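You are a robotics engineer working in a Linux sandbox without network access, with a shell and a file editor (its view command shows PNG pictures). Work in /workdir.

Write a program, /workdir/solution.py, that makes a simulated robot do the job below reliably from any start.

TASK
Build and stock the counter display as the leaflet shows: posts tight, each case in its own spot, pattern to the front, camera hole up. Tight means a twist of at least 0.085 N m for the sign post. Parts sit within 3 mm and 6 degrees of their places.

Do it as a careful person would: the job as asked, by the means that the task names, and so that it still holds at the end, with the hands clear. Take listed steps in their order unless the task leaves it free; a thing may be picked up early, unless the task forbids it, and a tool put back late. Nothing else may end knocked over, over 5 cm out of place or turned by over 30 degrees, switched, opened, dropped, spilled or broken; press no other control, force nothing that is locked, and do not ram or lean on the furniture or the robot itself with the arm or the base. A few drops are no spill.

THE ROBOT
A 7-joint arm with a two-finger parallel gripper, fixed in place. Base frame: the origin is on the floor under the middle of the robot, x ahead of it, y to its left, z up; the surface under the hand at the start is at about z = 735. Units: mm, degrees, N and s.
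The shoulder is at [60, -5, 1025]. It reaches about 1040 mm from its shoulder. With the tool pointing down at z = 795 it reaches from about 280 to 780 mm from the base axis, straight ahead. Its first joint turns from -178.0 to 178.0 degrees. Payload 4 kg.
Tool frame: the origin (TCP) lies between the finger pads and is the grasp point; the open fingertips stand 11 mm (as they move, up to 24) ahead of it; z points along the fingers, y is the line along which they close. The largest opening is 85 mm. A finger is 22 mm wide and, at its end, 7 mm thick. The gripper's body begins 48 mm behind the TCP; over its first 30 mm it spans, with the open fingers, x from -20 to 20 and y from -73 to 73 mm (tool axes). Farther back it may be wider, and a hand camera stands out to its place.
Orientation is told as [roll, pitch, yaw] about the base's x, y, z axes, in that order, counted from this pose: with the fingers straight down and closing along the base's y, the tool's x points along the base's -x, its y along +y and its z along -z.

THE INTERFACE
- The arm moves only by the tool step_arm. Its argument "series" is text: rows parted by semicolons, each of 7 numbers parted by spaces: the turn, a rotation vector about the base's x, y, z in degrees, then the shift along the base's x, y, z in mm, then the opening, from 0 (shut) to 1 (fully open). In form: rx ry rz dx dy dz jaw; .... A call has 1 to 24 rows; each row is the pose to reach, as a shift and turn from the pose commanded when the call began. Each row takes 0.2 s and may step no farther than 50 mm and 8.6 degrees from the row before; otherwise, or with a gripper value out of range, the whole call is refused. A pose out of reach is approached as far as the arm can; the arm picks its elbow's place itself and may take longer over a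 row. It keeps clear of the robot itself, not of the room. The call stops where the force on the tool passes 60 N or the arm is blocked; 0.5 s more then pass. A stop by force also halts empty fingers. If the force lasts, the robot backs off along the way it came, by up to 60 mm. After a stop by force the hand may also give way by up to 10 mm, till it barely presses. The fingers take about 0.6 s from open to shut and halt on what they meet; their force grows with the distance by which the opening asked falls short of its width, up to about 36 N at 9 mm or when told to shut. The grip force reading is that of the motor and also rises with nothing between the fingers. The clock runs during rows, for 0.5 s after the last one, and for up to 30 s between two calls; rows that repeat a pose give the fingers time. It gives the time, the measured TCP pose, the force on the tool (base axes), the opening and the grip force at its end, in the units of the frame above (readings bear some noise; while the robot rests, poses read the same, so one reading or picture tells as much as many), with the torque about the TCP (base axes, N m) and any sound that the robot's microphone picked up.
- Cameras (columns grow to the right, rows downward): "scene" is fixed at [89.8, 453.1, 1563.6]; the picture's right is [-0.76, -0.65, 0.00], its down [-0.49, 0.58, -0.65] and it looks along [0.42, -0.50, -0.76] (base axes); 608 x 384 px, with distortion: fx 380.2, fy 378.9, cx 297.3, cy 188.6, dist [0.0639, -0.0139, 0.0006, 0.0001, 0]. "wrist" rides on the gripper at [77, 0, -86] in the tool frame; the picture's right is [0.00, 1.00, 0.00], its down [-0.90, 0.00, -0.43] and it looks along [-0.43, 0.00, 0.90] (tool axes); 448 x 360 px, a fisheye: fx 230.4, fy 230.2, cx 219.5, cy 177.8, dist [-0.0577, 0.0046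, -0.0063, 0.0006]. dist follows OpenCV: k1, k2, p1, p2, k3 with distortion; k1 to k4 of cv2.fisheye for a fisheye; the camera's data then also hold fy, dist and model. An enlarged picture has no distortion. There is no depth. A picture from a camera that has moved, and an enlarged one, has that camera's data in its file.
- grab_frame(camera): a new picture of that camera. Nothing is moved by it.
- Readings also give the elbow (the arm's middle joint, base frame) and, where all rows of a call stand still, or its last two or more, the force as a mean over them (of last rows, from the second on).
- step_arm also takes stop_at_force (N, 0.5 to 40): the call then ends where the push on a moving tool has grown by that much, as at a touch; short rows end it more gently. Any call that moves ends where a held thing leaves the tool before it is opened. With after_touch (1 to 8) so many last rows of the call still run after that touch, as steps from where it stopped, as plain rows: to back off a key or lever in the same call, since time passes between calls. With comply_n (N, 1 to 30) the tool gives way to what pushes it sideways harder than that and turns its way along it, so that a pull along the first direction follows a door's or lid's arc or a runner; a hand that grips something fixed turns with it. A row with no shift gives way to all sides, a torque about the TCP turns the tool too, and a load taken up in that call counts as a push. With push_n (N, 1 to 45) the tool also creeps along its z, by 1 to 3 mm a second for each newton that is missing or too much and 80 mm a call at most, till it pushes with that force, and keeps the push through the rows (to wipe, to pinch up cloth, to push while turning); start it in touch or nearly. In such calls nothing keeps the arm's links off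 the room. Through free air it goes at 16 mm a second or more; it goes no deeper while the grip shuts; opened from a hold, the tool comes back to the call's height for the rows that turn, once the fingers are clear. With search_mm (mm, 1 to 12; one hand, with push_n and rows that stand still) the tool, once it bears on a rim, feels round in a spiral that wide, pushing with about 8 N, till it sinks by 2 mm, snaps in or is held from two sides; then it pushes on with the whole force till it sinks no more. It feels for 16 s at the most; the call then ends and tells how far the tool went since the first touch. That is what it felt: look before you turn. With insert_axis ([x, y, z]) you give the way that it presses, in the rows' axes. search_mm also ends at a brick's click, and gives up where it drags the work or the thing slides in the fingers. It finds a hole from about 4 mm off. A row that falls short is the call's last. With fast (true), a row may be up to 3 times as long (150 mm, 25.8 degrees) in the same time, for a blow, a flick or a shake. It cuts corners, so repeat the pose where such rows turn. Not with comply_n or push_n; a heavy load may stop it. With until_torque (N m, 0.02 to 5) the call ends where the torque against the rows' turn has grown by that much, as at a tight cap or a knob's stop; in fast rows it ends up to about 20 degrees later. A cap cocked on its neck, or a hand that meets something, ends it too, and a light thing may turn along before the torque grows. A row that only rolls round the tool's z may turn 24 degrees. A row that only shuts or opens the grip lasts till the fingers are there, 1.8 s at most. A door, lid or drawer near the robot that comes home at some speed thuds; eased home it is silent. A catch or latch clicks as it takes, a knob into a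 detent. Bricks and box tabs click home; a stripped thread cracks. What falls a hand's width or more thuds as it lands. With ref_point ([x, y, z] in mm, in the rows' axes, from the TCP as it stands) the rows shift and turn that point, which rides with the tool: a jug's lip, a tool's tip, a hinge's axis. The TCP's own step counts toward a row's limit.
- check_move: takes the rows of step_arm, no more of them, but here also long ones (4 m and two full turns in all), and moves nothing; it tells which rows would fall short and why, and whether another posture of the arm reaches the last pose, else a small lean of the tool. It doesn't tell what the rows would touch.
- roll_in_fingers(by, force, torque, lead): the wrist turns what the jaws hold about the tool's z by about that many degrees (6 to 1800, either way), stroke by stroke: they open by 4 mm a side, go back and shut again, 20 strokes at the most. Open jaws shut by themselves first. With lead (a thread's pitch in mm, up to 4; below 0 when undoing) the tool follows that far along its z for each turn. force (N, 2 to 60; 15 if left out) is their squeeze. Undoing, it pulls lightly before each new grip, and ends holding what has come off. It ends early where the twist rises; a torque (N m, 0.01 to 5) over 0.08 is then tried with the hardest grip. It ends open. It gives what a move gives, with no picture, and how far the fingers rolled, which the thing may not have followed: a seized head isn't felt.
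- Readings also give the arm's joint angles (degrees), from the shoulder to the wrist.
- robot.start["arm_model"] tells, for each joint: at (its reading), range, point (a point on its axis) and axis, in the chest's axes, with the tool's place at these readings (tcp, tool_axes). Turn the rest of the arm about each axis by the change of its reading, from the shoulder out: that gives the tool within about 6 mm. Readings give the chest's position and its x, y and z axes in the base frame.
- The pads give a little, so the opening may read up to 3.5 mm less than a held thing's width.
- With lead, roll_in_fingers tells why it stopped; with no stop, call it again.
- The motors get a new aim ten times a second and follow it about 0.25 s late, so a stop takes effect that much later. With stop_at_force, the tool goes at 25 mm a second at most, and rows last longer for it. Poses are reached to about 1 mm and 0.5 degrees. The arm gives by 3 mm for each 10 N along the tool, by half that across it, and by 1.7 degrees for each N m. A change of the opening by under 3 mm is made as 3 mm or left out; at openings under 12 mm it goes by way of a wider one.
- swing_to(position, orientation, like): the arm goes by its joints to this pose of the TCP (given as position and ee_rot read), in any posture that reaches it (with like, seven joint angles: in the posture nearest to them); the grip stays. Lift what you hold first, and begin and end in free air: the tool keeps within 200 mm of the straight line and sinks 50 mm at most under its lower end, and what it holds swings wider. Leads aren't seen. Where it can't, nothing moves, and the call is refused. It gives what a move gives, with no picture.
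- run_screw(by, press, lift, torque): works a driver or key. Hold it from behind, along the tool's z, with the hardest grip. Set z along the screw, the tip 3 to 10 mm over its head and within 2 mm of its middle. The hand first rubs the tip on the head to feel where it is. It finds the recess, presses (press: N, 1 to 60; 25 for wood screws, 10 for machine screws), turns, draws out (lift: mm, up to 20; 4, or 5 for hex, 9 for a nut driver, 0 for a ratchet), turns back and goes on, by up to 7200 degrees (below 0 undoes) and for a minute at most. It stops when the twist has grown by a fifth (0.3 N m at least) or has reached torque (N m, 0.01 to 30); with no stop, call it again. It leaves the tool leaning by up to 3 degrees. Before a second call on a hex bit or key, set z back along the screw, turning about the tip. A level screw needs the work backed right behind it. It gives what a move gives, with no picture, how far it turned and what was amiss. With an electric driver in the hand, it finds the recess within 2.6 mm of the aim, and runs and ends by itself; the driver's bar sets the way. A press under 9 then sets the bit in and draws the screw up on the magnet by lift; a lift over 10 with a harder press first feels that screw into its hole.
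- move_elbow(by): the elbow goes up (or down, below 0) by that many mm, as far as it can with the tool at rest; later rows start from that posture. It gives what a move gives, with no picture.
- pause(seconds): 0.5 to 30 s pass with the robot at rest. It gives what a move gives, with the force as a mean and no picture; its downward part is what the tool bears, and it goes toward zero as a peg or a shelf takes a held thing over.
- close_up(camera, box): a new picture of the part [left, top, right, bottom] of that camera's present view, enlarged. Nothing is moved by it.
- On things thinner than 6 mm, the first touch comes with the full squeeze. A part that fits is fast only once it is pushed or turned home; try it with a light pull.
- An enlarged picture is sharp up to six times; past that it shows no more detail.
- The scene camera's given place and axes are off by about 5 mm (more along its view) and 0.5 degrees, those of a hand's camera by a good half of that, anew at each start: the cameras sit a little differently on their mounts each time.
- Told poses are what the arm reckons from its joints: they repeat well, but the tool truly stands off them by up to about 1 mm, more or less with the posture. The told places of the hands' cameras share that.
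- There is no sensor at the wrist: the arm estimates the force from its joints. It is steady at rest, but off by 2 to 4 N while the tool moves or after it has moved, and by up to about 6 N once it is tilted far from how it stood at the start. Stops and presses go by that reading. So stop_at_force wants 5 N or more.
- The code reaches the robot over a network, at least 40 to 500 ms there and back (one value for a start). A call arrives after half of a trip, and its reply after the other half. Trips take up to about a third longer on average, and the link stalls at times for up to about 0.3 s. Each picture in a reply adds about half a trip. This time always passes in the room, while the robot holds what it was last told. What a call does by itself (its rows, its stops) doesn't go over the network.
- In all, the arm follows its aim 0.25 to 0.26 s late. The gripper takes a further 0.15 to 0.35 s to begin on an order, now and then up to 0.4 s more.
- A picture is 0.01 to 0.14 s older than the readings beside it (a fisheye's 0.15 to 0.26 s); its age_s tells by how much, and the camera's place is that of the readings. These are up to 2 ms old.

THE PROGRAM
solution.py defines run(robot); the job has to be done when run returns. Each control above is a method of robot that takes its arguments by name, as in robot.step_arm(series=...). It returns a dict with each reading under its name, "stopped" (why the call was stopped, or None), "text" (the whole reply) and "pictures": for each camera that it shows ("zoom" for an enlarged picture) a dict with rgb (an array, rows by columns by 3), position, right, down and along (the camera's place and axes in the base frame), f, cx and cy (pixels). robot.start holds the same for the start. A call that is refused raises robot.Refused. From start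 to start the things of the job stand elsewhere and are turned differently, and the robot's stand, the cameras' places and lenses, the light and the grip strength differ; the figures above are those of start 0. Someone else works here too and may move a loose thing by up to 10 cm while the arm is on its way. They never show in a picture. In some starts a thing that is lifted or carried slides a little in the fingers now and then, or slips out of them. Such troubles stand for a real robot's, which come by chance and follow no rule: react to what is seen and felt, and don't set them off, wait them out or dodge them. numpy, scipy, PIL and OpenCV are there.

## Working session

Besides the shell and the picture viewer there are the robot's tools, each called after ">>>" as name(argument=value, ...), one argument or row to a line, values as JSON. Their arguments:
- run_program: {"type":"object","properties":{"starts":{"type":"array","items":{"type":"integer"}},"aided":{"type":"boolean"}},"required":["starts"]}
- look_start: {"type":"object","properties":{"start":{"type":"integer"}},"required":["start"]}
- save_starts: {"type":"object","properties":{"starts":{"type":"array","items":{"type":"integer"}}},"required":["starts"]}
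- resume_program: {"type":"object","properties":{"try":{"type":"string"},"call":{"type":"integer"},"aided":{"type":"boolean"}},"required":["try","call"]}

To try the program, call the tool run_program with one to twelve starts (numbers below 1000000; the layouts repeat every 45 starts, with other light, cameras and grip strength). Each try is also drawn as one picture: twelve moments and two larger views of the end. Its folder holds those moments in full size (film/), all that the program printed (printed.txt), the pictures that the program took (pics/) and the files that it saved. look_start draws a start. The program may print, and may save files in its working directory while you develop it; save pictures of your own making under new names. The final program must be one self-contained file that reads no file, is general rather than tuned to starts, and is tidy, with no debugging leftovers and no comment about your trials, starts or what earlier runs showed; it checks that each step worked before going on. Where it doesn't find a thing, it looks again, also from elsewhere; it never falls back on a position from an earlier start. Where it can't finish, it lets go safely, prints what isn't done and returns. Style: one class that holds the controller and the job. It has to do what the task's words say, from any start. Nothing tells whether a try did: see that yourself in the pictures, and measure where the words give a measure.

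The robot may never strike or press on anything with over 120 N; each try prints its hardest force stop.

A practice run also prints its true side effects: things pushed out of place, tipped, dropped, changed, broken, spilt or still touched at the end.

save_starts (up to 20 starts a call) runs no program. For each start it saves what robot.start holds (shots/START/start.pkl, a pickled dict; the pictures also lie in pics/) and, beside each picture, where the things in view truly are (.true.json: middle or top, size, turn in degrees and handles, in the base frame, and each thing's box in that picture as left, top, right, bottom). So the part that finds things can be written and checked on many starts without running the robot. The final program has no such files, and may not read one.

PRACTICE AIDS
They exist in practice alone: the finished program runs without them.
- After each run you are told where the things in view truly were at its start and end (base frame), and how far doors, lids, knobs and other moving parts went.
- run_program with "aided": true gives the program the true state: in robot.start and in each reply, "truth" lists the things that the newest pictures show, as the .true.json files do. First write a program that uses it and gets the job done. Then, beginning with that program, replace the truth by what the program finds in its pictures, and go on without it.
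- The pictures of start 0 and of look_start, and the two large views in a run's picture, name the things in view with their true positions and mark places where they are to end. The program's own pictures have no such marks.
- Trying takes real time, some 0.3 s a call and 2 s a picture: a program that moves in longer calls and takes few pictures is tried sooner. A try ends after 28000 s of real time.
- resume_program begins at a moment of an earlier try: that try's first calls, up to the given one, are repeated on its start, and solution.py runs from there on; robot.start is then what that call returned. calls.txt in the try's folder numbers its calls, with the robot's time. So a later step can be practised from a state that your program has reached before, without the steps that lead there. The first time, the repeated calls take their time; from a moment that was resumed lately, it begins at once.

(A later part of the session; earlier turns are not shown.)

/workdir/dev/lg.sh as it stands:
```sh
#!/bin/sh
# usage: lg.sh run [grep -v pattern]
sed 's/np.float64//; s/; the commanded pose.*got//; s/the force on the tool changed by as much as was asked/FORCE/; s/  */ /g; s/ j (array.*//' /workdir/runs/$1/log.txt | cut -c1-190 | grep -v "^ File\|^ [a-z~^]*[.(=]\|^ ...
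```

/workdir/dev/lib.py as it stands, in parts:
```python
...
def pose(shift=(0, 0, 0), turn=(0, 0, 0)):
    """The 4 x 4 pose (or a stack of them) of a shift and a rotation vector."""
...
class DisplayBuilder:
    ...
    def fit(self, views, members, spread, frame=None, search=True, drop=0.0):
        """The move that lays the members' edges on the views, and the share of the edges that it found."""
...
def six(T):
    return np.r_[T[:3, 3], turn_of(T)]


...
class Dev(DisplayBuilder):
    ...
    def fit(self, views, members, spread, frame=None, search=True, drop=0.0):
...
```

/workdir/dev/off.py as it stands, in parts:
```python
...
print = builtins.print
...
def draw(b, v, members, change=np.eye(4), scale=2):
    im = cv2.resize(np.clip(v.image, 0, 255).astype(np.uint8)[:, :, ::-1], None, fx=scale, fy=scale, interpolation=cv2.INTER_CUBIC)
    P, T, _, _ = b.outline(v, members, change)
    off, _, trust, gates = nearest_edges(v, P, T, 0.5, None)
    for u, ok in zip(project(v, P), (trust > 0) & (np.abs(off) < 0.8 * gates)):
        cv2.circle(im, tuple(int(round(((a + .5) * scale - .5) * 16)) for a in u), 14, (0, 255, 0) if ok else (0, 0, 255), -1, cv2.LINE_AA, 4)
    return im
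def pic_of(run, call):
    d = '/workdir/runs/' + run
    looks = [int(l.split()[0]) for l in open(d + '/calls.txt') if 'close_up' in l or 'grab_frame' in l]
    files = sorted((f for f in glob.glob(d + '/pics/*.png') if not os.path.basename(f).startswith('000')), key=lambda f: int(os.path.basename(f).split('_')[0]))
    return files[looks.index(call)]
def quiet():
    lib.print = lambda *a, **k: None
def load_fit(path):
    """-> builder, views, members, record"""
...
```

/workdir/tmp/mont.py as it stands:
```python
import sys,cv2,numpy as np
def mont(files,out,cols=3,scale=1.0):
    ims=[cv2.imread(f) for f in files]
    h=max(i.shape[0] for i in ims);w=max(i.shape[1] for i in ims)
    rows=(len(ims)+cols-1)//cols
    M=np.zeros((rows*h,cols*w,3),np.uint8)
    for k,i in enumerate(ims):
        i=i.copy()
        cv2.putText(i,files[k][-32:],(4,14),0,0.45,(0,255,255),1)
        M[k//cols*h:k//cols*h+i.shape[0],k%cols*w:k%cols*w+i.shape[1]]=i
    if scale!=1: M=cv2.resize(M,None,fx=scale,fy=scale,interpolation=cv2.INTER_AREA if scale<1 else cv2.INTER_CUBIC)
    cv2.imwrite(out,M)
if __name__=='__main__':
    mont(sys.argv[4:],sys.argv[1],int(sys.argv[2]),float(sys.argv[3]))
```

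>>> run_program(
  starts=[2,5,6,7,8,9,11,15],
)

```text
start 2: the program ran to its end; ended at 1159 s after 510 calls; force stops 0; side effects: show yellow is still touched; picture: runs/029_start2/film.png
truly, at the start (base frame, mm): display plinth middle [438.0, 375.0, 756.0], turned -45.0 degrees; white riser middle [457.0, 125.0, 774.0], turned -25.0 degrees; white riser middle [547.0, 16.0, 774.0], turned -38.0 degrees; display shelf middle [329.0, 265.0, 749.0], turned -45.0 degrees; header sign middle [697.0, 131.0, 782.0], turned 45.0 degrees; yellow price card middle [562.0, 159.0, 770.0], turned -45.0 degrees; red offer card middle [598.0, 194.0, 770.0], turned -45.0 degrees; purple case holder middle [148.0, 424.0, 754.0], turned -45.0 degrees; teal wave phone case middle [158.0, 624.0, 822.0], turned -45.0 degrees; purple case holder middle [184.0, 460.0, 754.0], turned -45.0 degrees; orange dotted phone case middle [51.0, 518.0, 822.0], turned -45.0 degrees; purple case holder middle [219.0, 495.0, 754.0], turned -45.0 degrees; yellow star phone case middle [193.0, 660.0, 822.0], turned -45.0 degrees; purple case holder middle [255.0, 530.0, 754.0], turned -45.0 degrees; white heart phone case middle [87.0, 553.0, 822.0], turned -45.0 degrees; purple case holder middle [349.0, 652.0, 753.0], turned -99.0 degrees
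truly, at the end (base frame, mm): display plinth middle [439.0, 376.0, 756.0], turned -45.0 degrees; white riser middle [352.0, 501.0, 792.0], turned -45.0 degrees; white riser middle [565.0, 290.0, 792.0], turned -45.0 degrees; display shelf middle [458.0, 396.0, 827.0], turned -45.0 degrees; header sign middle [697.0, 131.0, 782.0], turned 45.0 degrees; yellow price card middle [562.0, 159.0, 770.0], turned -45.0 degrees; red offer card middle [598.0, 194.0, 770.0], turned -45.0 degrees; purple case holder middle [529.0, 326.0, 842.0], turned 135.0 degrees; teal wave phone case middle [388.0, 467.0, 912.0], turned -44.0 degrees; purple case holder middle [458.0, 396.0, 842.0], turned -45.0 degrees; orange dotted phone case middle [458.0, 396.0, 912.0], turned -45.0 degrees; purple case holder middle [417.0, 354.0, 772.0], turned -45.0 degrees; yellow star phone case middle [539.0, 316.0, 965.0], turned -45.0 degrees; purple case holder middle [347.0, 425.0, 772.0], turned -45.0 degrees; purple case holder middle [388.0, 467.0, 842.0], turned 136.0 degrees; blue flower phone case middle [228.0, 695.0, 822.0], turned -45.0 degrees
1 post post: the part cannot be gripped where it lies post: the part cannot be gripped where it lies post: the part cannot be gripped where it lies post: the part cannot be gripped where it lies
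2 riser [100] slid [ 0.3 -0.4 -4.8  0.2 -0.   0.1]
10 holder [356] cost 173 parks
14 case [494] slid [  0.7  -0.3 -10.    0.1  -3.5   0.6] case: the part was not seen in the hand case: the part was not seen in the hand case: the part was not seen in the hand case: the part was not seen in the hand
still holding at step 14
not done: [1, 11, 14]

start 5: the program ran to its end; ended at 1656 s after 769 calls; force stops 0; side effects: none; picture: runs/029_start5/film.png
truly, at the start (base frame, mm): display plinth middle [368.0, 375.0, 756.0], turned -45.0 degrees; white riser middle [472.0, 17.0, 774.0], turned -61.0 degrees; white riser middle [429.0, 45.0, 774.0], turned 132.0 degrees; display shelf middle [258.0, 265.0, 749.0], turned -45.0 degrees; header sign middle [626.0, 131.0, 782.0], turned 45.0 degrees; yellow price card middle [491.0, 159.0, 770.0], turned -45.0 degrees; red offer card middle [527.0, 194.0, 770.0], turned -45.0 degrees; purple case holder middle [78.0, 424.0, 754.0], turned -45.0 degrees; teal wave phone case middle [87.0, 624.0, 822.0], turned -45.0 degrees; purple case holder middle [113.0, 460.0, 754.0], turned -45.0 degrees; orange dotted phone case middle [-19.0, 518.0, 822.0], turned -45.0 degrees; purple case holder middle [148.0, 495.0, 754.0], turned -45.0 degrees; yellow star phone case middle [122.0, 660.0, 822.0], turned -45.0 degrees; purple case holder middle [184.0, 530.0, 754.0], turned -45.0 degrees; white heart phone case middle [16.0, 553.0, 822.0], turned -45.0 degrees; purple case holder middle [444.0, 618.0, 748.0], turned 147.0 degrees
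truly, at the end (base frame, mm): display plinth middle [368.0, 375.0, 756.0], turned -45.0 degrees; white riser middle [282.0, 502.0, 792.0], turned -45.0 degrees; display shelf middle [387.0, 395.0, 827.0], turned 135.0 degrees; header sign middle [418.0, 426.0, 1019.0], turned 135.0 degrees; yellow price card middle [266.0, 380.0, 772.0], turned -45.0 degrees; red offer card middle [372.0, 274.0, 772.0], turned -45.0 degrees; purple case holder middle [458.0, 324.0, 842.0], turned -45.0 degrees; teal wave phone case middle [316.0, 466.0, 912.0], turned -45.0 degrees; purple case holder middle [388.0, 395.0, 842.0], turned 135.0 degrees; orange dotted phone case middle [387.0, 395.0, 912.0], turned -45.0 degrees; purple case holder middle [347.0, 354.0, 772.0], turned 134.0 degrees; yellow star phone case middle [458.0, 324.0, 912.0], turned -45.0 degrees; purple case holder middle [276.0, 425.0, 772.0], turned -45.0 degrees; white heart phone case middle [277.0, 425.0, 842.0], turned -45.0 degrees; purple case holder middle [417.0, 283.0, 772.0], turned 134.0 degrees; blue flower phone case middle [347.0, 353.0, 842.0], turned -46.0 degrees
1 post [81] slid [  3.2   2.1 -24.9  -6.4   0.4   0. ] [84] slid [-4.4  0.6 -4.4 -1.1  8.1  0. ] [96] caught 13
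11 sign sign: the tray was not seen
12 case [493] caught 11
not done: []

start 6: the program ran to its end; ended at 1552 s after 674 calls; force stops 0; side effects: none; picture: runs/029_start6/film.png
truly, at the start (base frame, mm): display plinth middle [471.0, 358.0, 756.0], turned -45.0 degrees; white riser middle [614.0, -3.0, 774.0], turned 142.0 degrees; white riser middle [543.0, 57.0, 774.0], turned -10.0 degrees; display shelf middle [362.0, 248.0, 749.0], turned -45.0 degrees; header sign middle [730.0, 115.0, 782.0], turned 45.0 degrees; yellow price card middle [595.0, 142.0, 770.0], turned -45.0 degrees; red offer card middle [631.0, 178.0, 770.0], turned -45.0 degrees; purple case holder middle [181.0, 406.0, 754.0], turned -45.0 degrees; teal wave phone case middle [189.0, 606.0, 822.0], turned -45.0 degrees; purple case holder middle [216.0, 441.0, 754.0], turned -45.0 degrees; orange dotted phone case middle [83.0, 499.0, 822.0], turned -45.0 degrees; purple case holder middle [251.0, 477.0, 754.0], turned -45.0 degrees; yellow star phone case middle [224.0, 641.0, 822.0], turned -45.0 degrees; purple case holder middle [286.0, 512.0, 754.0], turned -45.0 degrees; white heart phone case middle [118.0, 535.0, 822.0], turned -45.0 degrees; purple case holder middle [584.0, 460.0, 752.0], turned -140.0 degrees
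truly, at the end (base frame, mm): display plinth middle [471.0, 358.0, 756.0], turned -45.0 degrees; white riser middle [384.0, 484.0, 792.0], turned 136.0 degrees; display shelf middle [490.0, 378.0, 827.0], turned -45.0 degrees; header sign middle [730.0, 115.0, 782.0], turned 45.0 degrees; yellow price card middle [371.0, 363.0, 772.0], turned -45.0 degrees; red offer card middle [477.0, 257.0, 772.0], turned -45.0 degrees; purple case holder middle [522.0, 267.0, 772.0], turned -45.0 degrees; teal wave phone case middle [419.0, 449.0, 912.0], turned -45.0 degrees; purple case holder middle [450.0, 337.0, 772.0], turned -45.0 degrees; orange dotted phone case middle [490.0, 378.0, 912.0], turned -44.0 degrees; purple case holder middle [379.0, 407.0, 772.0], turned -44.0 degrees; yellow star phone case middle [561.0, 308.0, 912.0], turned -45.0 degrees; purple case holder middle [561.0, 308.0, 842.0], turned -45.0 degrees; white heart phone case middle [379.0, 407.0, 842.0], turned -45.0 degrees; purple case holder middle [490.0, 379.0, 842.0], turned -44.0 degrees; blue flower phone case middle [451.0, 337.0, 842.0], turned -45.0 degrees
1 post post: the part cannot be gripped where it lies post: the part cannot be gripped where it lies post: the part cannot be gripped where it lies post: the part cannot be gripped where it lies
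14 case [476] caught 13
15 case [514] slid [-2.7  0.1  1.7 -0.5  0.  -0.8]
not done: [1, 11]

start 7: the program ran to its end; ended at 1496 s after 733 calls; force stops 0; side effects: none; picture: runs/029_start7/film.png
truly, at the start (base frame, mm): display plinth middle [475.0, -145.0, 756.0], turned -90.0 degrees; white riser middle [273.0, -449.0, 774.0], turned 24.0 degrees; white riser middle [286.0, -385.0, 774.0], turned 9.0 degrees; display shelf middle [320.0, -145.0, 749.0], turned -90.0 degrees; header sign middle [485.0, -500.0, 782.0], turned 0.0 degrees; yellow price card middle [410.0, -385.0, 770.0], turned -90.0 degrees; red offer card middle [460.0, -385.0, 770.0], turned -90.0 degrees; purple case holder middle [305.0, 95.0, 754.0], turned -90.0 degrees; teal wave phone case middle [453.0, 230.0, 822.0], turned -90.0 degrees; purple case holder middle [355.0, 95.0, 754.0], turned -90.0 degrees; orange dotted phone case middle [303.0, 230.0, 822.0], turned -90.0 degrees; purple case holder middle [405.0, 95.0, 754.0], turned -90.0 degrees; yellow star phone case middle [503.0, 230.0, 822.0], turned -90.0 degrees; purple case holder middle [455.0, 95.0, 754.0], turned -90.0 degrees; white heart phone case middle [353.0, 230.0, 822.0], turned -90.0 degrees; purple case holder middle [690.0, -26.0, 748.0], turned 62.0 degrees
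truly, at the end (base frame, mm): display plinth middle [476.0, -144.0, 756.0], turned -90.0 degrees; display shelf middle [504.0, -144.0, 827.0], turned 90.0 degrees; header sign middle [548.0, -144.0, 1019.0], turned 90.0 degrees; yellow price card middle [407.0, -69.0, 772.0], turned -90.0 degrees; red offer card middle [407.0, -219.0, 772.0], turned -90.0 degrees; purple case holder middle [447.0, -44.0, 772.0], turned -90.0 degrees; teal wave phone case middle [505.0, -44.0, 912.0], turned -90.0 degrees; purple case holder middle [446.0, -244.0, 772.0], turned -91.0 degrees; orange dotted phone case middle [505.0, -145.0, 912.0], turned -90.0 degrees; purple case holder middle [446.0, -144.0, 772.0], turned 90.0 degrees; yellow star phone case middle [505.0, -244.0, 912.0], turned -90.0 degrees; purple case holder middle [505.0, -244.0, 842.0], turned -90.0 degrees; white heart phone case middle [444.0, -45.0, 842.0], turned -90.0 degrees; purple case holder middle [505.0, -44.0, 842.0], turned 90.0 degrees; blue flower phone case middle [446.0, -145.0, 842.0], turned -90.0 degrees; purple case holder middle [504.0, -144.0, 842.0], turned 90.0 degrees
12 case [448] slid [ 1.5  0.4 -1.6 -0.5  4.9 -1. ]
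16 case case: the rack was not seen case: the rack was not seen
not done: []

start 8: the program ran to its end; ended at 1849 s after 749 calls; force stops 0; side effects: none; picture: runs/029_start8/film.png
truly, at the start (base frame, mm): display plinth middle [403.0, 410.0, 756.0], turned -45.0 degrees; white riser middle [452.0, 115.0, 774.0], turned 63.0 degrees; white riser middle [520.0, 110.0, 774.0], turned -59.0 degrees; display shelf middle [293.0, 301.0, 749.0], turned -45.0 degrees; header sign middle [661.0, 166.0, 782.0], turned 45.0 degrees; yellow price card middle [527.0, 194.0, 770.0], turned -45.0 degrees; red offer card middle [562.0, 230.0, 770.0], turned -45.0 degrees; purple case holder middle [113.0, 460.0, 754.0], turned -45.0 degrees; teal wave phone case middle [122.0, 660.0, 822.0], turned -45.0 degrees; purple case holder middle [148.0, 495.0, 754.0], turned -45.0 degrees; orange dotted phone case middle [16.0, 553.0, 822.0], turned -45.0 degrees; purple case holder middle [184.0, 530.0, 754.0], turned -45.0 degrees; yellow star phone case middle [158.0, 695.0, 822.0], turned -45.0 degrees; purple case holder middle [219.0, 566.0, 754.0], turned -45.0 degrees; white heart phone case middle [51.0, 589.0, 822.0], turned -45.0 degrees; purple case holder middle [413.0, 674.0, 748.0], turned 105.0 degrees
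truly, at the end (base frame, mm): display plinth middle [404.0, 411.0, 756.0], turned -44.0 degrees; white riser middle [530.0, 327.0, 792.0], turned -44.0 degrees; display shelf middle [423.0, 431.0, 827.0], turned 136.0 degrees; header sign middle [453.0, 462.0, 1019.0], turned 136.0 degrees; yellow price card middle [301.0, 415.0, 772.0], turned -44.0 degrees; red offer card middle [409.0, 310.0, 772.0], turned -44.0 degrees; purple case holder middle [311.0, 459.0, 772.0], turned -44.0 degrees; teal wave phone case middle [352.0, 500.0, 912.0], turned -44.0 degrees; purple case holder middle [495.0, 361.0, 842.0], turned -45.0 degrees; orange dotted phone case middle [423.0, 431.0, 912.0], turned -44.0 degrees; purple case holder middle [423.0, 431.0, 842.0], turned 136.0 degrees; yellow star phone case middle [495.0, 362.0, 912.0], turned -45.0 degrees; purple case holder middle [352.0, 500.0, 842.0], turned 136.0 degrees; white heart phone case middle [312.0, 459.0, 842.0], turned -44.0 degrees; purple case holder middle [383.0, 390.0, 772.0], turned 135.0 degrees; blue flower phone case middle [381.0, 388.0, 842.0], turned -45.0 degrees
4 shelf [185] caught 4
5 holder [217] caught 7
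10 holder [400] caught 4
not done: []

start 9: the program ran to its end; ended at 2014 s after 1143 calls; force stops 0; side effects: show blue is still touched; picture: runs/029_start9/film.png
truly, at the start (base frame, mm): display plinth middle [483.0, 45.0, 756.0], turned -90.0 degrees; white riser middle [278.0, -253.0, 774.0], turned 179.0 degrees; white riser middle [325.0, -273.0, 774.0], turned 96.0 degrees; display shelf middle [328.0, 46.0, 749.0], turned -90.0 degrees; header sign middle [490.0, -310.0, 782.0], turned 0.0 degrees; yellow price card middle [416.0, -194.0, 770.0], turned -90.0 degrees; red offer card middle [466.0, -195.0, 770.0], turned -90.0 degrees; purple case holder middle [314.0, 286.0, 754.0], turned -90.0 degrees; teal wave phone case middle [463.0, 420.0, 822.0], turned -90.0 degrees; purple case holder middle [364.0, 286.0, 754.0], turned -90.0 degrees; orange dotted phone case middle [313.0, 421.0, 822.0], turned -90.0 degrees; purple case holder middle [414.0, 286.0, 754.0], turned -90.0 degrees; yellow star phone case middle [513.0, 420.0, 822.0], turned -90.0 degrees; purple case holder middle [464.0, 285.0, 754.0], turned -90.0 degrees; white heart phone case middle [363.0, 421.0, 822.0], turned -90.0 degrees; purple case holder middle [514.0, 285.0, 754.0], turned -90.0 degrees
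truly, at the end (base frame, mm): display plinth middle [483.0, 45.0, 756.0], turned -90.0 degrees; white riser middle [512.0, 195.0, 792.0], turned 90.0 degrees; white riser middle [510.0, -105.0, 792.0], turned 90.0 degrees; display shelf middle [511.0, 46.0, 827.0], turned 90.0 degrees; header sign middle [554.0, 45.0, 1019.0], turned 90.0 degrees; yellow price card middle [416.0, -194.0, 770.0], turned -90.0 degrees; red offer card middle [466.0, -195.0, 770.0], turned -90.0 degrees; purple case holder middle [452.0, -55.0, 772.0], turned 90.0 degrees; teal wave phone case middle [512.0, 146.0, 912.0], turned -90.0 degrees; purple case holder middle [453.0, 45.0, 772.0], turned 90.0 degrees; orange dotted phone case middle [402.0, 47.0, 775.0], turned -91.0 degrees; purple case holder middle [453.0, 145.0, 772.0], turned 90.0 degrees; yellow star phone case middle [510.0, -55.0, 912.0], turned -90.0 degrees; purple case holder middle [510.0, -55.0, 842.0], turned -90.0 degrees; white heart phone case middle [454.0, 145.0, 842.0], turned -90.0 degrees; purple case holder middle [511.0, 46.0, 842.0], turned 90.0 degrees
6 holder holder: the fingers did not close on the part
13 case [527] caught 10 [541] caught 7 case: the part does not sit right case: the part cannot be gripped where it lies case: the part cannot be gripped where it lies case: the part cannot be gripped where it lies
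14 case [602] caught 11
16 case [679] caught 17 [684] slid [ 0.3 -0.3 -0.4  0.8 -5.   0.6] [696] caught 14 [708] caught 15 [720] caught 14 [732] caught 14 [744] caught 14 [758] caught 14 [771] caught 18 [783] caught 14 [799] caught 18 case: the part did not go in [812] caught 18 [828] caught 18 [841] caught 15 [853] caught 18 [865] caught 19 [877] caught 14 [890] caught 14 [903] caught 18 [916] caught 14 [929] caught 15 case: the part did not go in [943] caught 15 [957] caught 15 [970] caught 15 [984] caught 15 case: the plinth was not seen [1012] caught 14 [1025] caught 14 [1040] caught 14 [1053] caught 15 [1067] caught 14 [1083] caught 14 [1099] caught 14 [1113] caught 14 [1125] caught 15 [1141] caught 14 case: the part did not go in
still holding at step 16
not done: [13, 16]

start 11: the program ran to its end; ended at 1788 s after 776 calls; force stops 0; side effects: none; picture: runs/029_start11/film.png
truly, at the start (base frame, mm): display plinth middle [425.0, 5.0, 756.0], turned -90.0 degrees; white riser middle [238.0, -205.0, 774.0], turned -155.0 degrees; white riser middle [267.0, -271.0, 774.0], turned -67.0 degrees; display shelf middle [270.0, 5.0, 749.0], turned -90.0 degrees; header sign middle [435.0, -350.0, 782.0], turned 0.0 degrees; yellow price card middle [360.0, -235.0, 770.0], turned -90.0 degrees; red offer card middle [410.0, -235.0, 770.0], turned -90.0 degrees; purple case holder middle [255.0, 245.0, 754.0], turned -90.0 degrees; teal wave phone case middle [403.0, 380.0, 822.0], turned -90.0 degrees; purple case holder middle [305.0, 245.0, 754.0], turned -90.0 degrees; orange dotted phone case middle [253.0, 380.0, 822.0], turned -90.0 degrees; purple case holder middle [355.0, 245.0, 754.0], turned -90.0 degrees; yellow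 star phone case middle [453.0, 380.0, 822.0], turned -90.0 degrees; purple case holder middle [405.0, 245.0, 754.0], turned -90.0 degrees; white heart phone case middle [303.0, 380.0, 822.0], turned -90.0 degrees; purple case holder middle [497.0, 272.0, 754.0], turned 157.0 degrees
truly, at the end (base frame, mm): display plinth middle [427.0, 5.0, 756.0], turned -90.0 degrees; white riser middle [456.0, 155.0, 792.0], turned 90.0 degrees; display shelf middle [456.0, 5.0, 827.0], turned 90.0 degrees; header sign middle [499.0, 5.0, 1019.0], turned 90.0 degrees; yellow price card middle [361.0, 81.0, 772.0], turned -90.0 degrees; red offer card middle [359.0, -70.0, 772.0], turned -90.0 degrees; purple case holder middle [397.0, 5.0, 772.0], turned -90.0 degrees; teal wave phone case middle [457.0, 105.0, 912.0], turned -90.0 degrees; purple case holder middle [455.0, -95.0, 842.0], turned -90.0 degrees; orange dotted phone case middle [456.0, 4.0, 912.0], turned -90.0 degrees; purple case holder middle [397.0, 105.0, 772.0], turned 90.0 degrees; yellow star phone case middle [455.0, -95.0, 912.0], turned -90.0 degrees; purple case holder middle [398.0, -95.0, 772.0], turned -91.0 degrees; white heart phone case middle [398.0, 104.0, 842.0], turned -90.0 degrees; purple case holder middle [456.0, 5.0, 842.0], turned -90.0 degrees; blue flower phone case middle [397.0, 4.0, 842.0], turned -90.0 degrees
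7 holder holder: the fingers did not close on the part
16 case case: the rack was not seen
not done: []

start 15: the program ran to its end; ended at 1246 s after 560 calls; force stops 0; side effects: show orange is still touched; picture: runs/029_start15/film.png
truly, at the start (base frame, mm): display plinth middle [425.0, -145.0, 756.0], turned -90.0 degrees; white riser middle [295.0, -385.0, 774.0], turned -176.0 degrees; white riser middle [279.0, -513.0, 774.0], turned 135.0 degrees; display shelf middle [294.0, -152.0, 749.0], turned -91.0 degrees; header sign middle [435.0, -500.0, 782.0], turned 0.0 degrees; yellow price card middle [360.0, -385.0, 770.0], turned -90.0 degrees; red offer card middle [410.0, -385.0, 770.0], turned -90.0 degrees; purple case holder middle [255.0, 95.0, 754.0], turned -90.0 degrees; teal wave phone case middle [403.0, 230.0, 822.0], turned -90.0 degrees; purple case holder middle [305.0, 95.0, 754.0], turned -90.0 degrees; orange dotted phone case middle [253.0, 230.0, 822.0], turned -90.0 degrees; purple case holder middle [355.0, 95.0, 754.0], turned -90.0 degrees; yellow star phone case middle [453.0, 230.0, 822.0], turned -90.0 degrees; purple case holder middle [405.0, 95.0, 754.0], turned -90.0 degrees; white heart phone case middle [303.0, 230.0, 822.0], turned -90.0 degrees; purple case holder middle [505.0, 112.0, 754.0], turned -161.0 degrees
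truly, at the end (base frame, mm): display plinth middle [426.0, -144.0, 756.0], turned -90.0 degrees; white riser middle [453.0, 6.0, 792.0], turned -89.0 degrees; white riser middle [456.0, -294.0, 792.0], turned 91.0 degrees; display shelf middle [455.0, -144.0, 827.0], turned 91.0 degrees; header sign middle [498.0, -144.0, 1019.0], turned 91.0 degrees; yellow price card middle [360.0, -385.0, 770.0], turned -90.0 degrees; red offer card middle [410.0, -385.0, 770.0], turned -90.0 degrees; purple case holder middle [396.0, -145.0, 772.0], turned -90.0 degrees; teal wave phone case middle [453.0, -44.0, 911.0], turned -89.0 degrees; purple case holder middle [395.0, -44.0, 772.0], turned 90.0 degrees; orange dotted phone case middle [444.0, -142.0, 1022.0], turned -88.0 degrees; purple case holder middle [456.0, -245.0, 842.0], turned -89.0 degrees; yellow star phone case middle [453.0, 230.0, 822.0], turned -90.0 degrees; purple case holder middle [454.0, -144.0, 842.0], turned -90.0 degrees; white heart phone case middle [303.0, 230.0, 822.0], turned -90.0 degrees; purple case holder middle [453.0, -44.0, 842.0], turned 91.0 degrees
12 case [478] caught 16
13 case [522] caught 10 [534] caught 12 [547] caught 12 [552] slid [  0.2  -0.  -11.6  -0.2   6.2  -0.1] [556] slid [-1.6  0.2 10.2  0.1 -5.6 -0.1] case: there is no free route case: there is no free route case: there is no free route case: there is no free route
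still holding at step 13
not done: [13]
```

```bash
cd /workdir/dev; ./lg.sh 029_start2 | awk '/=== step 14/,0' | cut -c1-160 | head -48
```

```text
=== step 14 case yellow
 [477] fit#234 rack+ 0.75 d=[-0.03 0.27 0.39 0.01 -0.01 -0.16] -> [140.82 606.84 762.75 1.09 -0.45 -45.09]
 [478] fit#235 case 0.90 d=[-0.01 1.07 -0.13 0.8 0. 0.18] -> [194.9 660.75 749.15 1.85 -0.77 -44.91]
 take case yellow hold [ 33. 0. 151.5 -0. -0. 180. ] cost 1.9 tool [214.62 633.81 900.56 1.38 -1.38 135.08]
 sank, left 0.0 F [0.7, 0.7, 1.4]
 taken width 11.6 force [0.7, -0.4, -0.3] [82.3, 52.2, 15.9, 46.3, -11.7, 81.1, -116.0]
 [493] fit#236 case 0.60 d=[0.42 0.16 2.54 0.09 0.01 0.3 ] -> [532.36 326.24 869.58 1.89 4.1 -45.19]
 [493] fit#237 case 0.54 d=[-0.52 0.13 5.06 0.56 -3.14 0.36] -> [527.2 333.09 869.73 3.56 6.9 -45.22]
 [493] fit#238 case 0.67 d=[-0.78 0.26 10.03 0.06 -3.48 0.63] -> [525.38 333.3 865.11 3.22 7.43 -45.46]
 [493] fit#239 case 0.54 d=[0.89 0.15 8.73 0.12 0. 0.64] -> [532.56 326.44 863.38 1.91 4.1 -45.53]
 [493] fit#240 case 0.56 d=[-0.8 0.07 10.37 0.56 -3.8 0.54] -> [525.76 334.79 865.06 3.82 7.53 -45.38]
 [493] fit#241 case 0.61 d=[ -7.1 -0.37 27.67 1.27 -19.37 0.5 ] -> [498.1 365.37 867.24 10.6 22.02 -44.77]
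 [494] fit#242 plinth+ 0.86 d=[-0.09 -0.99 0.18 -0. 0. 0.16] -> [439.38 375.68 758.47 0. 0. -44.98]
 [494] fit#243 holder 0.71 d=[-0.1 -1.03 0. 0. -0. -0.14] -> [530.58 324.9 828.52 -0. 0.01 -44.54]
 NOTE slid [ 0.7 -0.3 -10. 0.1 -3.5 0.6]
 [497] fit#244 case 0.48 d=[-0.03 0.26 0.02 0.91 -0. 0.31] -> [529.13 327.46 873.34 2.77 4.51 -44.8 ]
 [497] fit#245 case 0.52 d=[ 0.2 0.25 1.11 0.87 -0.55 0.3 ] -> [528.23 328.22 872.69 2.95 5.04 -44.78]
 [497] fit#246 case 0.54 d=[ -5. -0.16 16.53 0.48 -15.01 0.06] -> [498.69 355.53 873.86 8.04 18.98 -44.15]
 [497] fit#247 case 0.50 d=[ 0.53 0.08 14.42 0.94 0. 0.85] -> [529.72 327.77 858.93 2.81 4.5 -45.34]
 [497] fit#248 case 0.51 d=[ 0.7 0.07 13.47 0.85 1.17 0.83] -> [531.84 325.41 858.96 2.29 3.41 -45.33]
 [497] fit#249 case 0.47 d=[-6.8 -0.62 28.65 1.41 -7.82 0.6 ] -> [511.45 347.76 852.57 6.22 11.78 -44.93]
case: the part was not seen in the hand
 [501] fit#250 case 0.57 d=[0.01 0.3 0.55 0.84 0. 0.34] -> [531.23 326.66 871.95 2.45 3.87 -44.83]
 [501] fit#251 case 0.63 d=[-0.31 0.27 -1.5 0.78 0.69 0.24] -> [532.15 325.51 873.48 2.13 3.23 -44.74]
 [501] fit#252 case 0.55 d=[ -5.2 -0.18 15.53 0.34 -14.94 -0.1 ] -> [500.51 354.55 873.41 7.61 18.3 -44.02]
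 [501] fit#253 case 0.55 d=[ 0.37 0.15 14.26 0.86 0. 0.9 ] -> [531.78 326.95 858.24 2.48 3.85 -45.39]
 [501] fit#254 case 0.56 d=[ 0.37 0.12 14.05 0.8 0.72 0.83] -> [532.96 325.56 857.91 2.16 3.2 -45.33]
 [501] fit#255 case 0.52 d=[-0.19 0.01 10.09 -0.1 2.24 0.59] -> [533.73 321.49 860.77 0.71 2.09 -45.12]
case: the part was not seen in the hand
 [505] fit#256 case 0.53 d=[-0.06 0.2 0.62 0.91 0. 0.42] -> [530.92 326.35 872.21 2.48 3.75 -44.92]
 [505] fit#257 case 0.53 d=[ 0.14 0.2 -0.02 0.91 -0.38 0.35] -> [530.34 326.85 873.14 2.63 4.1 -44.84]
 [505] fit#258 case 0.46 d=[ -2.31 0.05 3.75 0.64 -14.84 -0.14] -> [502.7 352.05 885.26 7.82 17.99 -43.98]
 [505] fit#259 case 0.50 d=[ 0.38 0.03 14.2 0.92 0. 0.89] -> [531.47 326.52 858.62 2.5 3.74 -45.38]
 [505] fit#260 case 0.53 d=[ 0.53 0.02 14.66 0.91 0.03 0.89] -> [531.61 326.36 858.14 2.48 3.72 -45.38]
 [505] fit#261 case 0.44 d=[ -6.45 -0.29 15.08 0.55 -14.42 0.04] -> [500.5 354.56 873.41 7.58 17.63 -44.18]
case: the part was not seen in the hand
 [509] fit#262 case 0.54 d=[ 0.03 0.23 -0.69 0.94 -0. 0.45] -> [531.54 326.12 873.29 2.55 3.83 -44.94]
 [509] fit#263 case 0.57 d=[-0.06 0.22 0.11 0.94 0.11 0.51] -> [531.71 326.03 872.41 2.51 3.72 -45.01]
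 [509] fit#264 case 0.47 d=[ -7.87 -0.04 -0.95 0.55 -12.45 -0.11] -> [503.14 351.78 886.65 6.87 15.85 -44.1 ]
 [509] fit#265 case 0.52 d=[ 0.4 -0.03 13.79 0.93 0. 1.24] -> [532.24 326.55 858.81 2.56 3.83 -45.73]
 [509] fit#266 case 0.51 d=[ 0.51 -0.02 13.75 0.91 0.44 0.97] -> [532.92 325.51 858.51 2.36 3.42 -45.47]
 [509] fit#267 case 0.62 d=[ -7.19 -0.31 19.72 0.51 -14.7 0.26] -> [500.07 355.45 869.02 7.69 18.01 -44.38]
case: the part was not seen in the hand
```

```bash
cd /workdir/dev; ./lg.sh 029_start9 | awk '/=== step 13/,/=== step 14/' | cut -c1-160 | head -60
```

```text
=== step 13 case orange
 [503] fit#276 rack+ 0.68 d=[ 0.64 0.26 -0.84 0. 0.01 -0. ] -> [437.72 418.74 761.9 0.46 -0.84 -90.63]
 [504] fit#277 case 0.85 d=[-0.54 1.62 0.28 0.92 -0.01 0.17] -> [314.58 420.57 745.4 1.18 -1.57 -90.45]
 take case orange hold [ 30.01 -0. 152.66 -0. -7. 180. ] cost 11.8 tool [309.69 391.24 898.11 -7.26 -1.68 89.44]
 sank, left 0.5 F [-0.2, -0.7, -0.1]
 taken width 11.7 force [0.0, 0.3, -1.8] [67.8, 31.0, 11.3, 87.8, -0.6, 67.0, -148.2]
 [518] fit#278 case 0.87 d=[ 0.38 0.3 -0.51 0.15 0.01 0.7 ] -> [509.58 44.99 873.42 8.38 -1.52 -90.31]
 [519] fit#279 plinth+ 0.73 d=[-0.45 -0.17 -1.93 0.05 -0.02 -0.21] -> [480.61 46.04 756.14 0.03 -0.05 -90.55]
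 [519] fit#280 holder 0.95 d=[-0.49 -0.32 0. -0. -0. -0.12] -> [509.35 46.04 826.25 0.03 -0.05 -90.29]
 lined up case end [-0.85 0.39 8.04 6. 4.5 0.24] grip [ 29.95 0.33 152.69 -0.15 -7.05 -179.31] [23.1, 14.7, 26.6, 95.6, -4.5, 65.0, -86.1]
 [522] fit#281 case 0.86 d=[ 0.23 0.23 -0.51 0.16 -0. 0.4 ] -> [508.69 46.92 858.77 8.48 -1.55 -90.21]
 [523] fit#282 plinth+ 0.75 d=[ 0.49 0.12 -0.74 0.04 -0. -0. ] -> [480.73 45.55 757.33 0.03 -0.03 -90.55]
 [523] fit#283 holder 0.92 d=[-0.44 -0.51 0. 0. -0. 0. ] -> [508.98 45.97 827.43 0.03 -0.03 -90.3 ]
 [527] step_arm stopped: stopped in row 8: FORCE [492.6, 4.4, 1001.8] [0.6, 0.1, -1.4]
 NOTE caught 10
 sank, left 9.8 F [0.6, 0.1, -1.4]
 [531] fit#284 case 0.90 d=[ 0.05 0.12 0.06 0.14 -0. 0.12] -> [509. 45.25 872.14 8.45 -1.62 -89.82]
 [532] fit#285 plinth+ 0.73 d=[ 0.3 0.02 -0.36 0.03 0.01 0.03] -> [480.75 45.25 757.71 0.03 -0.02 -90.52]
 [532] fit#286 holder 0.90 d=[-0.18 -0.23 0. -0. 0. -0.08] -> [508.77 45.84 827.82 0.03 -0.02 -90.35]
 lined up case end [-0.85 0.39 8.05 6. 4.61 0.24] grip [ 29.72 0.74 152.21 -0.46 -7.05 -178.81] [22.9, 14.8, 26.2, 95.7, -4.4, 64.9, -85.3]
 [535] fit#287 case 0.88 d=[0.09 0.06 0.04 0.03 0. 0.08] -> [508.13 47.36 859.65 8.63 -1.18 -90.04]
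 [536] fit#288 plinth+ 0.75 d=[0.5 0.41 0.52 0. 0. 0.06] -> [481.15 44.74 758.59 0.01 0. -90.46]
 [536] fit#289 holder 0.91 d=[-0.15 -0.44 -0. 0. 0. -0.08] -> [508.77 45.52 828.68 0. 0. -90.37]
 [541] step_arm stopped: stopped in row 11: FORCE [494.0, 4.9, 1000.5] [-0.6, -0.5, -0.8]
 NOTE caught 7
 sank, left 7.2 F [-0.6, -0.5, -0.8]
 let go at [-1.92 27.55 93.2 5.83 4.56 0.25] F [-0.6, -0.5, -0.8]
 [546] fit#290 plinth+ 0.64 d=[ 0.08 -0.48 -0.82 0.04 -0. 0.17] -> [480.68 44.67 757.25 0.03 -0.03 -90.29]
 [547] fit#291 case 0.60 d=[ 0.01 -0.32 -0.01 2.82 -0. -0.07] -> [507.92 45.53 835.26 2.25 -2.26 -90.25]
 [547] fit#292 case 0.59 d=[ 0.02 -0.26 -0.04 2.86 -0. -0.13] -> [507.98 45.52 835.22 2.28 -2.29 -90.3 ]
 inspected case [ 0.01 -0.32 -0.01 2.82 -0. -0.07] on plinth [-1. 27.29 77.99 2.82 0. 0.03]
 [559] fit#293 plinth+ 0.63 d=[-1.26 0.31 -0.12 0.04 -0.01 0.03] -> [481. 45.92 757.95 0.03 -0.03 -90.26]
 [560] fit#294 case 0.43 d=[ 0.3 0.44 -0.01 -2.44 0. -0.01] -> [508.21 46.51 835.96 -1.11 1.1 -90.17]
 [560] fit#295 case 0.44 d=[ 0.75 0.92 0.07 -2.29 0.01 -0.23] -> [508.69 46.06 836.05 -0.98 0.99 -90.4 ]
 inspected case [ 0. -0.8 -0. 1. -0. -0. ] on plinth [-1.01 26.82 78. 1. 0. 0.1 ]
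case: the part does not sit right
case: the part cannot be gripped where it lies
case: the part cannot be gripped where it lies
case: the part cannot be gripped where it lies
=== step 14 case yellow
```

```bash
cd /workdir/runs; python ../tmp/mont.py /workdir/tmp/m.png 3 0.55 029_start2/ov/493_236_case0.jpg 029_start2/ov/493_236_case1.jpg 029_start2/ov/497_244_case1.jpg 029_start9/ov/535_287_case1.jpg 029_start9/ov/547_291_case0.jpg 029_start9/ov/546_290_plinth0.jpg
```

```text
(no output)
```

View /workdir/tmp/m.png

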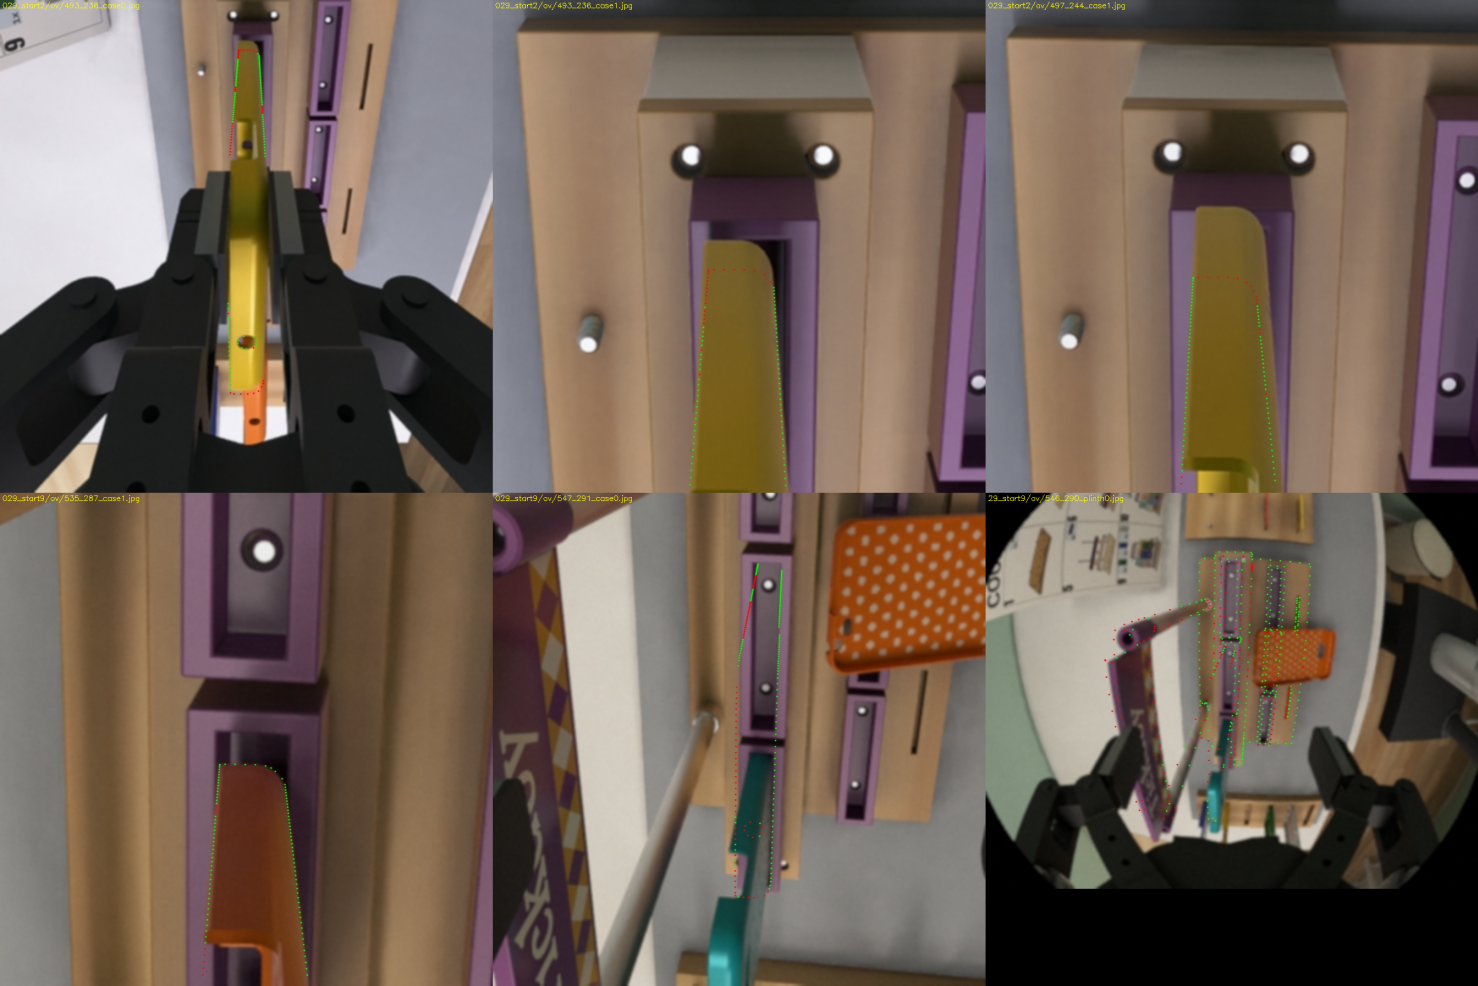

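```bash
cd /workdir/dev; cat > t10.py <<'E'
from off import *
quiet()
b, views, members, d = load_fit('/workdir/runs/029_start2/fits/493_236_case.pkl')
fr=d['frame']; p0=members[0].pose.copy(); ims=[]
for pitch in (0,1.5,3,4.5,6):
  for z in (0,4):
    members[0].pose=fr@pose((0,0,z),(0,pitch,0))@inv(fr)@p0
    ch,sh=b.fit(views,members,(1,.3,2,1,1,1),fr)
    print(pitch,z,'%.2f'%sh,six(inv(fr)@ch@members[0].pose@inv(p0)@fr))
    if pitch==3 and z==0: ims=[draw(b,v,members,ch) for v in views]
cv2.imwrite('/workdir/tmp/m.png',cv2.resize(np.hstack(ims),None,fx=.75,fy=.75))
E
python t10.py;  ./lg.sh 029_start15 | awk '/=== step 13/,0' | grep -v "plinth+" | cut -c1-150 | sed -n 4,48p
```

```text
0 0 0.77 [0.56 0.23 1.71 0.23 1.71 0.47]
0 4 0.65 [0.16 0.15 3.61 0.11 0.48 0.39]
1.5 0 0.89 [0.34 0.21 1.31 0.29 2.41 0.51]
1.5 4 0.77 [-0.06  0.2   1.98  0.25  2.09  0.48]
3 0 0.87 [-0.07  0.22  1.17  0.29  2.74  0.48]
3 4 0.84 [-0.37  0.19  1.75  0.28  2.75  0.5 ]
4.5 0 0.82 [-0.54  0.24  1.15  0.31  3.03  0.52]
4.5 4 0.79 [-0.95  0.21  2.02  0.29  3.07  0.54]
6 0 0.80 [-1.03  0.24  1.    0.31  3.43  0.52]
6 4 0.76 [-1.42  0.23  2.16  0.3   3.36  0.58]
 take case orange hold [ 30.01 -0. 152.66 -0. -7. 180. ] cost 13.9 tool [251.25 200.81 897.14 -6.88 -1.45 90.44]
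 sank, left -0.2 F [-0.5, -2.4, 1.0]
 taken width 11.6 force [-0.7, -1.9, -0.3] [34.1, 9.5, -20.1, 122.1, 10.2, 53.8, -150.4]
 [514] fit#286 case 0.94 d=[ 0.41 0.26 -1.2 0.17 0.01 0.76] -> [ 455.35 -144.31 873.05 8.45 -1.51 -88.61]
 [515] fit#288 holder 0.94 d=[-0.48 -0.8 0. 0. -0. -0.22] -> [ 454.47 -143.92 826.76 -0.01 -0.05 -88.61]
 lined up case end [-0.85 0.39 8.04 6. 4.5 0.24] grip [ 29.95 0.29 151.28 -0.17 -6.61 -179.25] [-9.0, 12.8, 22.4, 97.9, -6.9, 63.9, -55.0]
 [518] fit#289 case 0.90 d=[ 0.14 0.12 -0.61 0.06 0. 0.17] -> [ 453.28 -142.54 859.93 8.42 -1.14 -88.42]
 [519] fit#291 holder 0.97 d=[-0.82 -0.07 0. -0. -0. 0.02] -> [ 454.37 -143.99 827.27 0.01 -0. -88.64]
 [522] step_arm stopped: stopped in row 8: FORCE [439.1, -185.9, 1000.5] [0.6, -1.2, 2.1]
 NOTE caught 10
 sank, left 10.2 F [0.6, -1.2, 2.1]
 [526] fit#292 case 0.89 d=[ 0.02 0.07 0.17 0.02 -0. 0.19] -> [ 453.86 -143.53 871.98 8.46 -1.12 -88.1 ]
 [527] fit#294 holder 0.99 d=[-0.29 -0.09 0. -0. 0. -0.08] -> [ 454.16 -143.74 827. 0.01 -0. -88.68]
 lined up case end [-0.85 0.39 8.04 6. 4.59 0.24] grip [ 29.83 0.49 150.82 -0.25 -6.62 -178.9 ] [-9.3, 13.1, 22.2, 97.8, -7.1, 64.1, -54.0]
 [530] fit#295 case 0.88 d=[-0.04 -0.04 -0.22 0.03 0.01 0.15] -> [ 453.96 -142.19 859.62 8.5 -1.15 -88.24]
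 [531] fit#297 holder 0.96 d=[-0.18 -0.12 0. -0. 0. 0.05] -> [ 454.42 -143.62 827.23 0.01 0.01 -88.61]
 [534] step_arm stopped: stopped in row 7: FORCE [439.8, -184.5, 1002.1] [-0.9, -1.0, 1.8]
 NOTE caught 12
 sank, left 12.0 F [-0.9, -1.0, 1.8]
 [538] fit#298 case 0.85 d=[ 0.05 -0.11 0.31 0.07 0. -0.44] -> [ 453.15 -142.53 871.31 8.5 -1.16 -87.3 ]
 [539] fit#300 holder 0.98 d=[-0.07 -0.09 0. -0. 0. -0.34] -> [ 454.17 -143.85 826.99 0.02 0. -89.03]
 lined up case end [-0.86 0.39 8.04 6. 4.62 0.24] grip [ 29.81 0.37 150.9 -0.36 -6.61 -179.19] [-9.3, 13.0, 22.1, 98.0, -7.1, 64.0, -53.6]
 [542] fit#301 case 0.84 d=[ 0.06 -0.09 0. -0.01 0. 0.36] -> [ 453.26 -143.19 860.22 8.46 -1.2 -89.17]
 [543] fit#303 holder 0.97 d=[-0.03 0.01 0. -0. 0. -0.03] -> [ 454.32 -143.85 827.31 0.01 0.01 -89.08]
 [547] step_arm stopped: stopped in row 8: FORCE [439.3, -184.9, 1002.1] [0.3, -1.6, 0.2]
 NOTE caught 12
 sank, left 11.6 F [0.3, -1.6, 0.2]
 [551] fit#304 case 0.79 d=[ 0.05 0.01 -0.09 0.04 -0. -0.24] -> [ 451.83 -142.34 871.96 8.37 -0.49 -88.6 ]
 [551] fit#305 case 0.70 d=[ 0.12 0.02 0.34 -0.15 -0.99 -0.22] -> [ 451.3 -140.14 872.24 8.98 0.45 -88.57]
 [551] fit#306 case 0.86 d=[ 1.55 0.01 11.49 -0.17 6.2 -0.07] -> [ 453.48 -158.91 856.6 3.51 -5.33 -89.1 ]
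 [552] fit#308 holder 1.00 d=[ 0.16 0.16 0. -0. 0. -0.48] -> [ 454.33 -143.63 827.18 0.01 0. -89.47]
 NOTE slid [ 0.2 -0. -11.6 -0.2 6.2 -0.1]
 [555] fit#309 case 0.63 d=[-0.02 -0.3 -0.23 1.17 -0. 0.1 ] -> [ 457.23 -142.42 872.1 9.44 -2.05 -88.84]
 [555] fit#310 case 0.88 d=[ -1.84 -0.15 -10.39 0.11 -5.64 -0.13] -> [ 452.12 -127.33 886.68 12.85 3.28 -88.12]
 [556] fit#312 holder 0.88 d=[ 0.27 -0.07 -0. -0. 0. -0.06] -> [ 454.22 -144.01 827.38 0. 0.01 -89.55]
 NOTE slid [-1.6 0.2 10.2 0.1 -5.6 -0.1]
case: there is no free route
case: there is no free route
case: there is no free route
case: there is no free route
```

View /workdir/tmp/m.png

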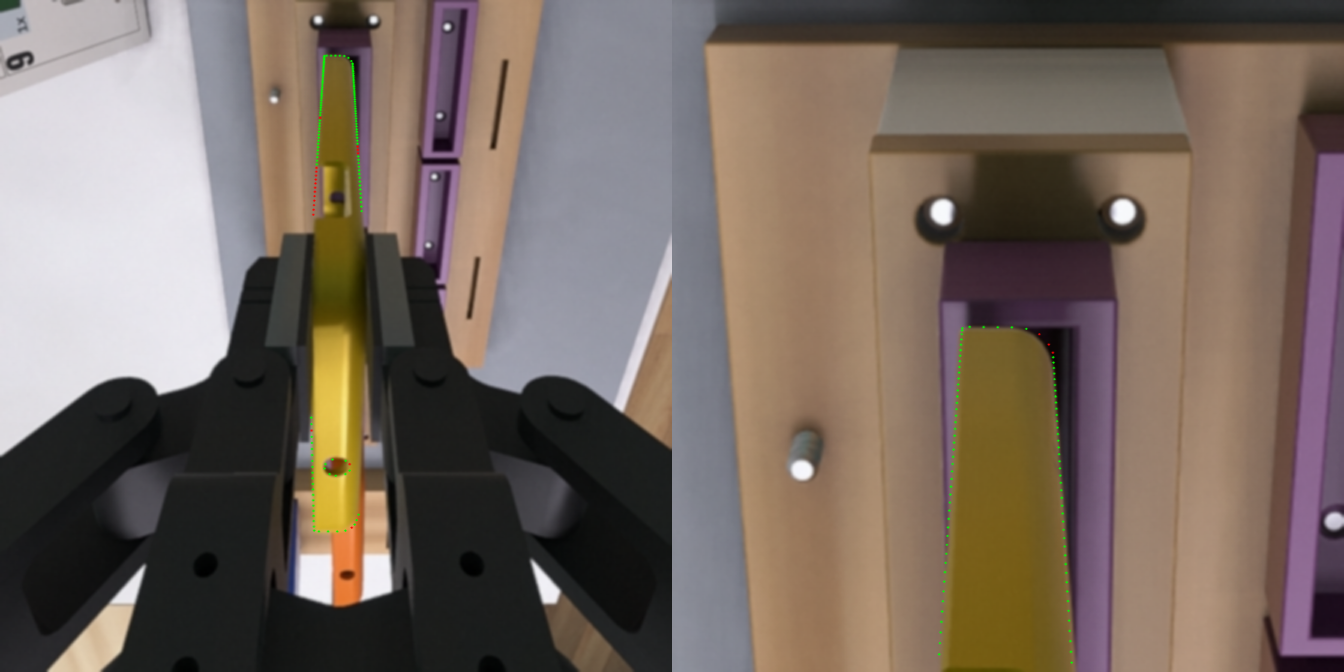

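```bash
cd /workdir/dev; grep -n "close_up\|grab" /workdir/runs/029_start9/calls.txt | awk '$1+0>555 && $1+0<690' | cut -d' ' -f1,4- | cut -d: -f2 | tr '\n' ' '; python - <<'E'
from off import *
ims=[]
for c in (546,559,):
    im=cv2.imread(pic_of('029_start9',c)); ims.append(im)
im=cv2.imread(pic_of('029_start9',547))
a=cv2.resize(ims[0][100:200,220:350],None,fx=6,fy=6,interpolation=cv2.INTER_CUBIC)
cv2.imwrite('/workdir/tmp/m.png',a)
E
ls /workdir/runs/029_start9/film /workdir/start0/pics
```

```text
559 grab_frame 560 close_up 578 grab_frame 579 close_up 593 close_up 594 close_up 595 grab_frame 597 close_up 598 close_up 599 grab_frame 605 close_up 606 close_up 607 grab_frame 609 close_up 610 close_up 611 grab_frame 620 grab_frame 621 close_up 625 grab_frame 626 close_up 636 close_up 637 close_up 638 grab_frame 640 close_up 641 close_up 642 grab_frame 651 grab_frame 652 close_up 656 grab_frame 657 close_up 669 close_up 670 close_up 671 grab_frame 673 close_up 674 close_up 675 grab_frame 682 close_up 683 close_up 684 grab_frame 686 close_up 687 close_up 688 grab_frame /workdir/runs/029_start9/film:
00_0s.png
01_40s.png
02_75s.png
03_120s.png
04_296s.png
05_521s.png
06_645s.png
07_897s.png
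08_1225s.png
09_1510s.png
10_1766s.png
11_2014s.png

/workdir/start0/pics:
000_scene.json
000_scene.png
000_wrist.json
000_wrist.png
```

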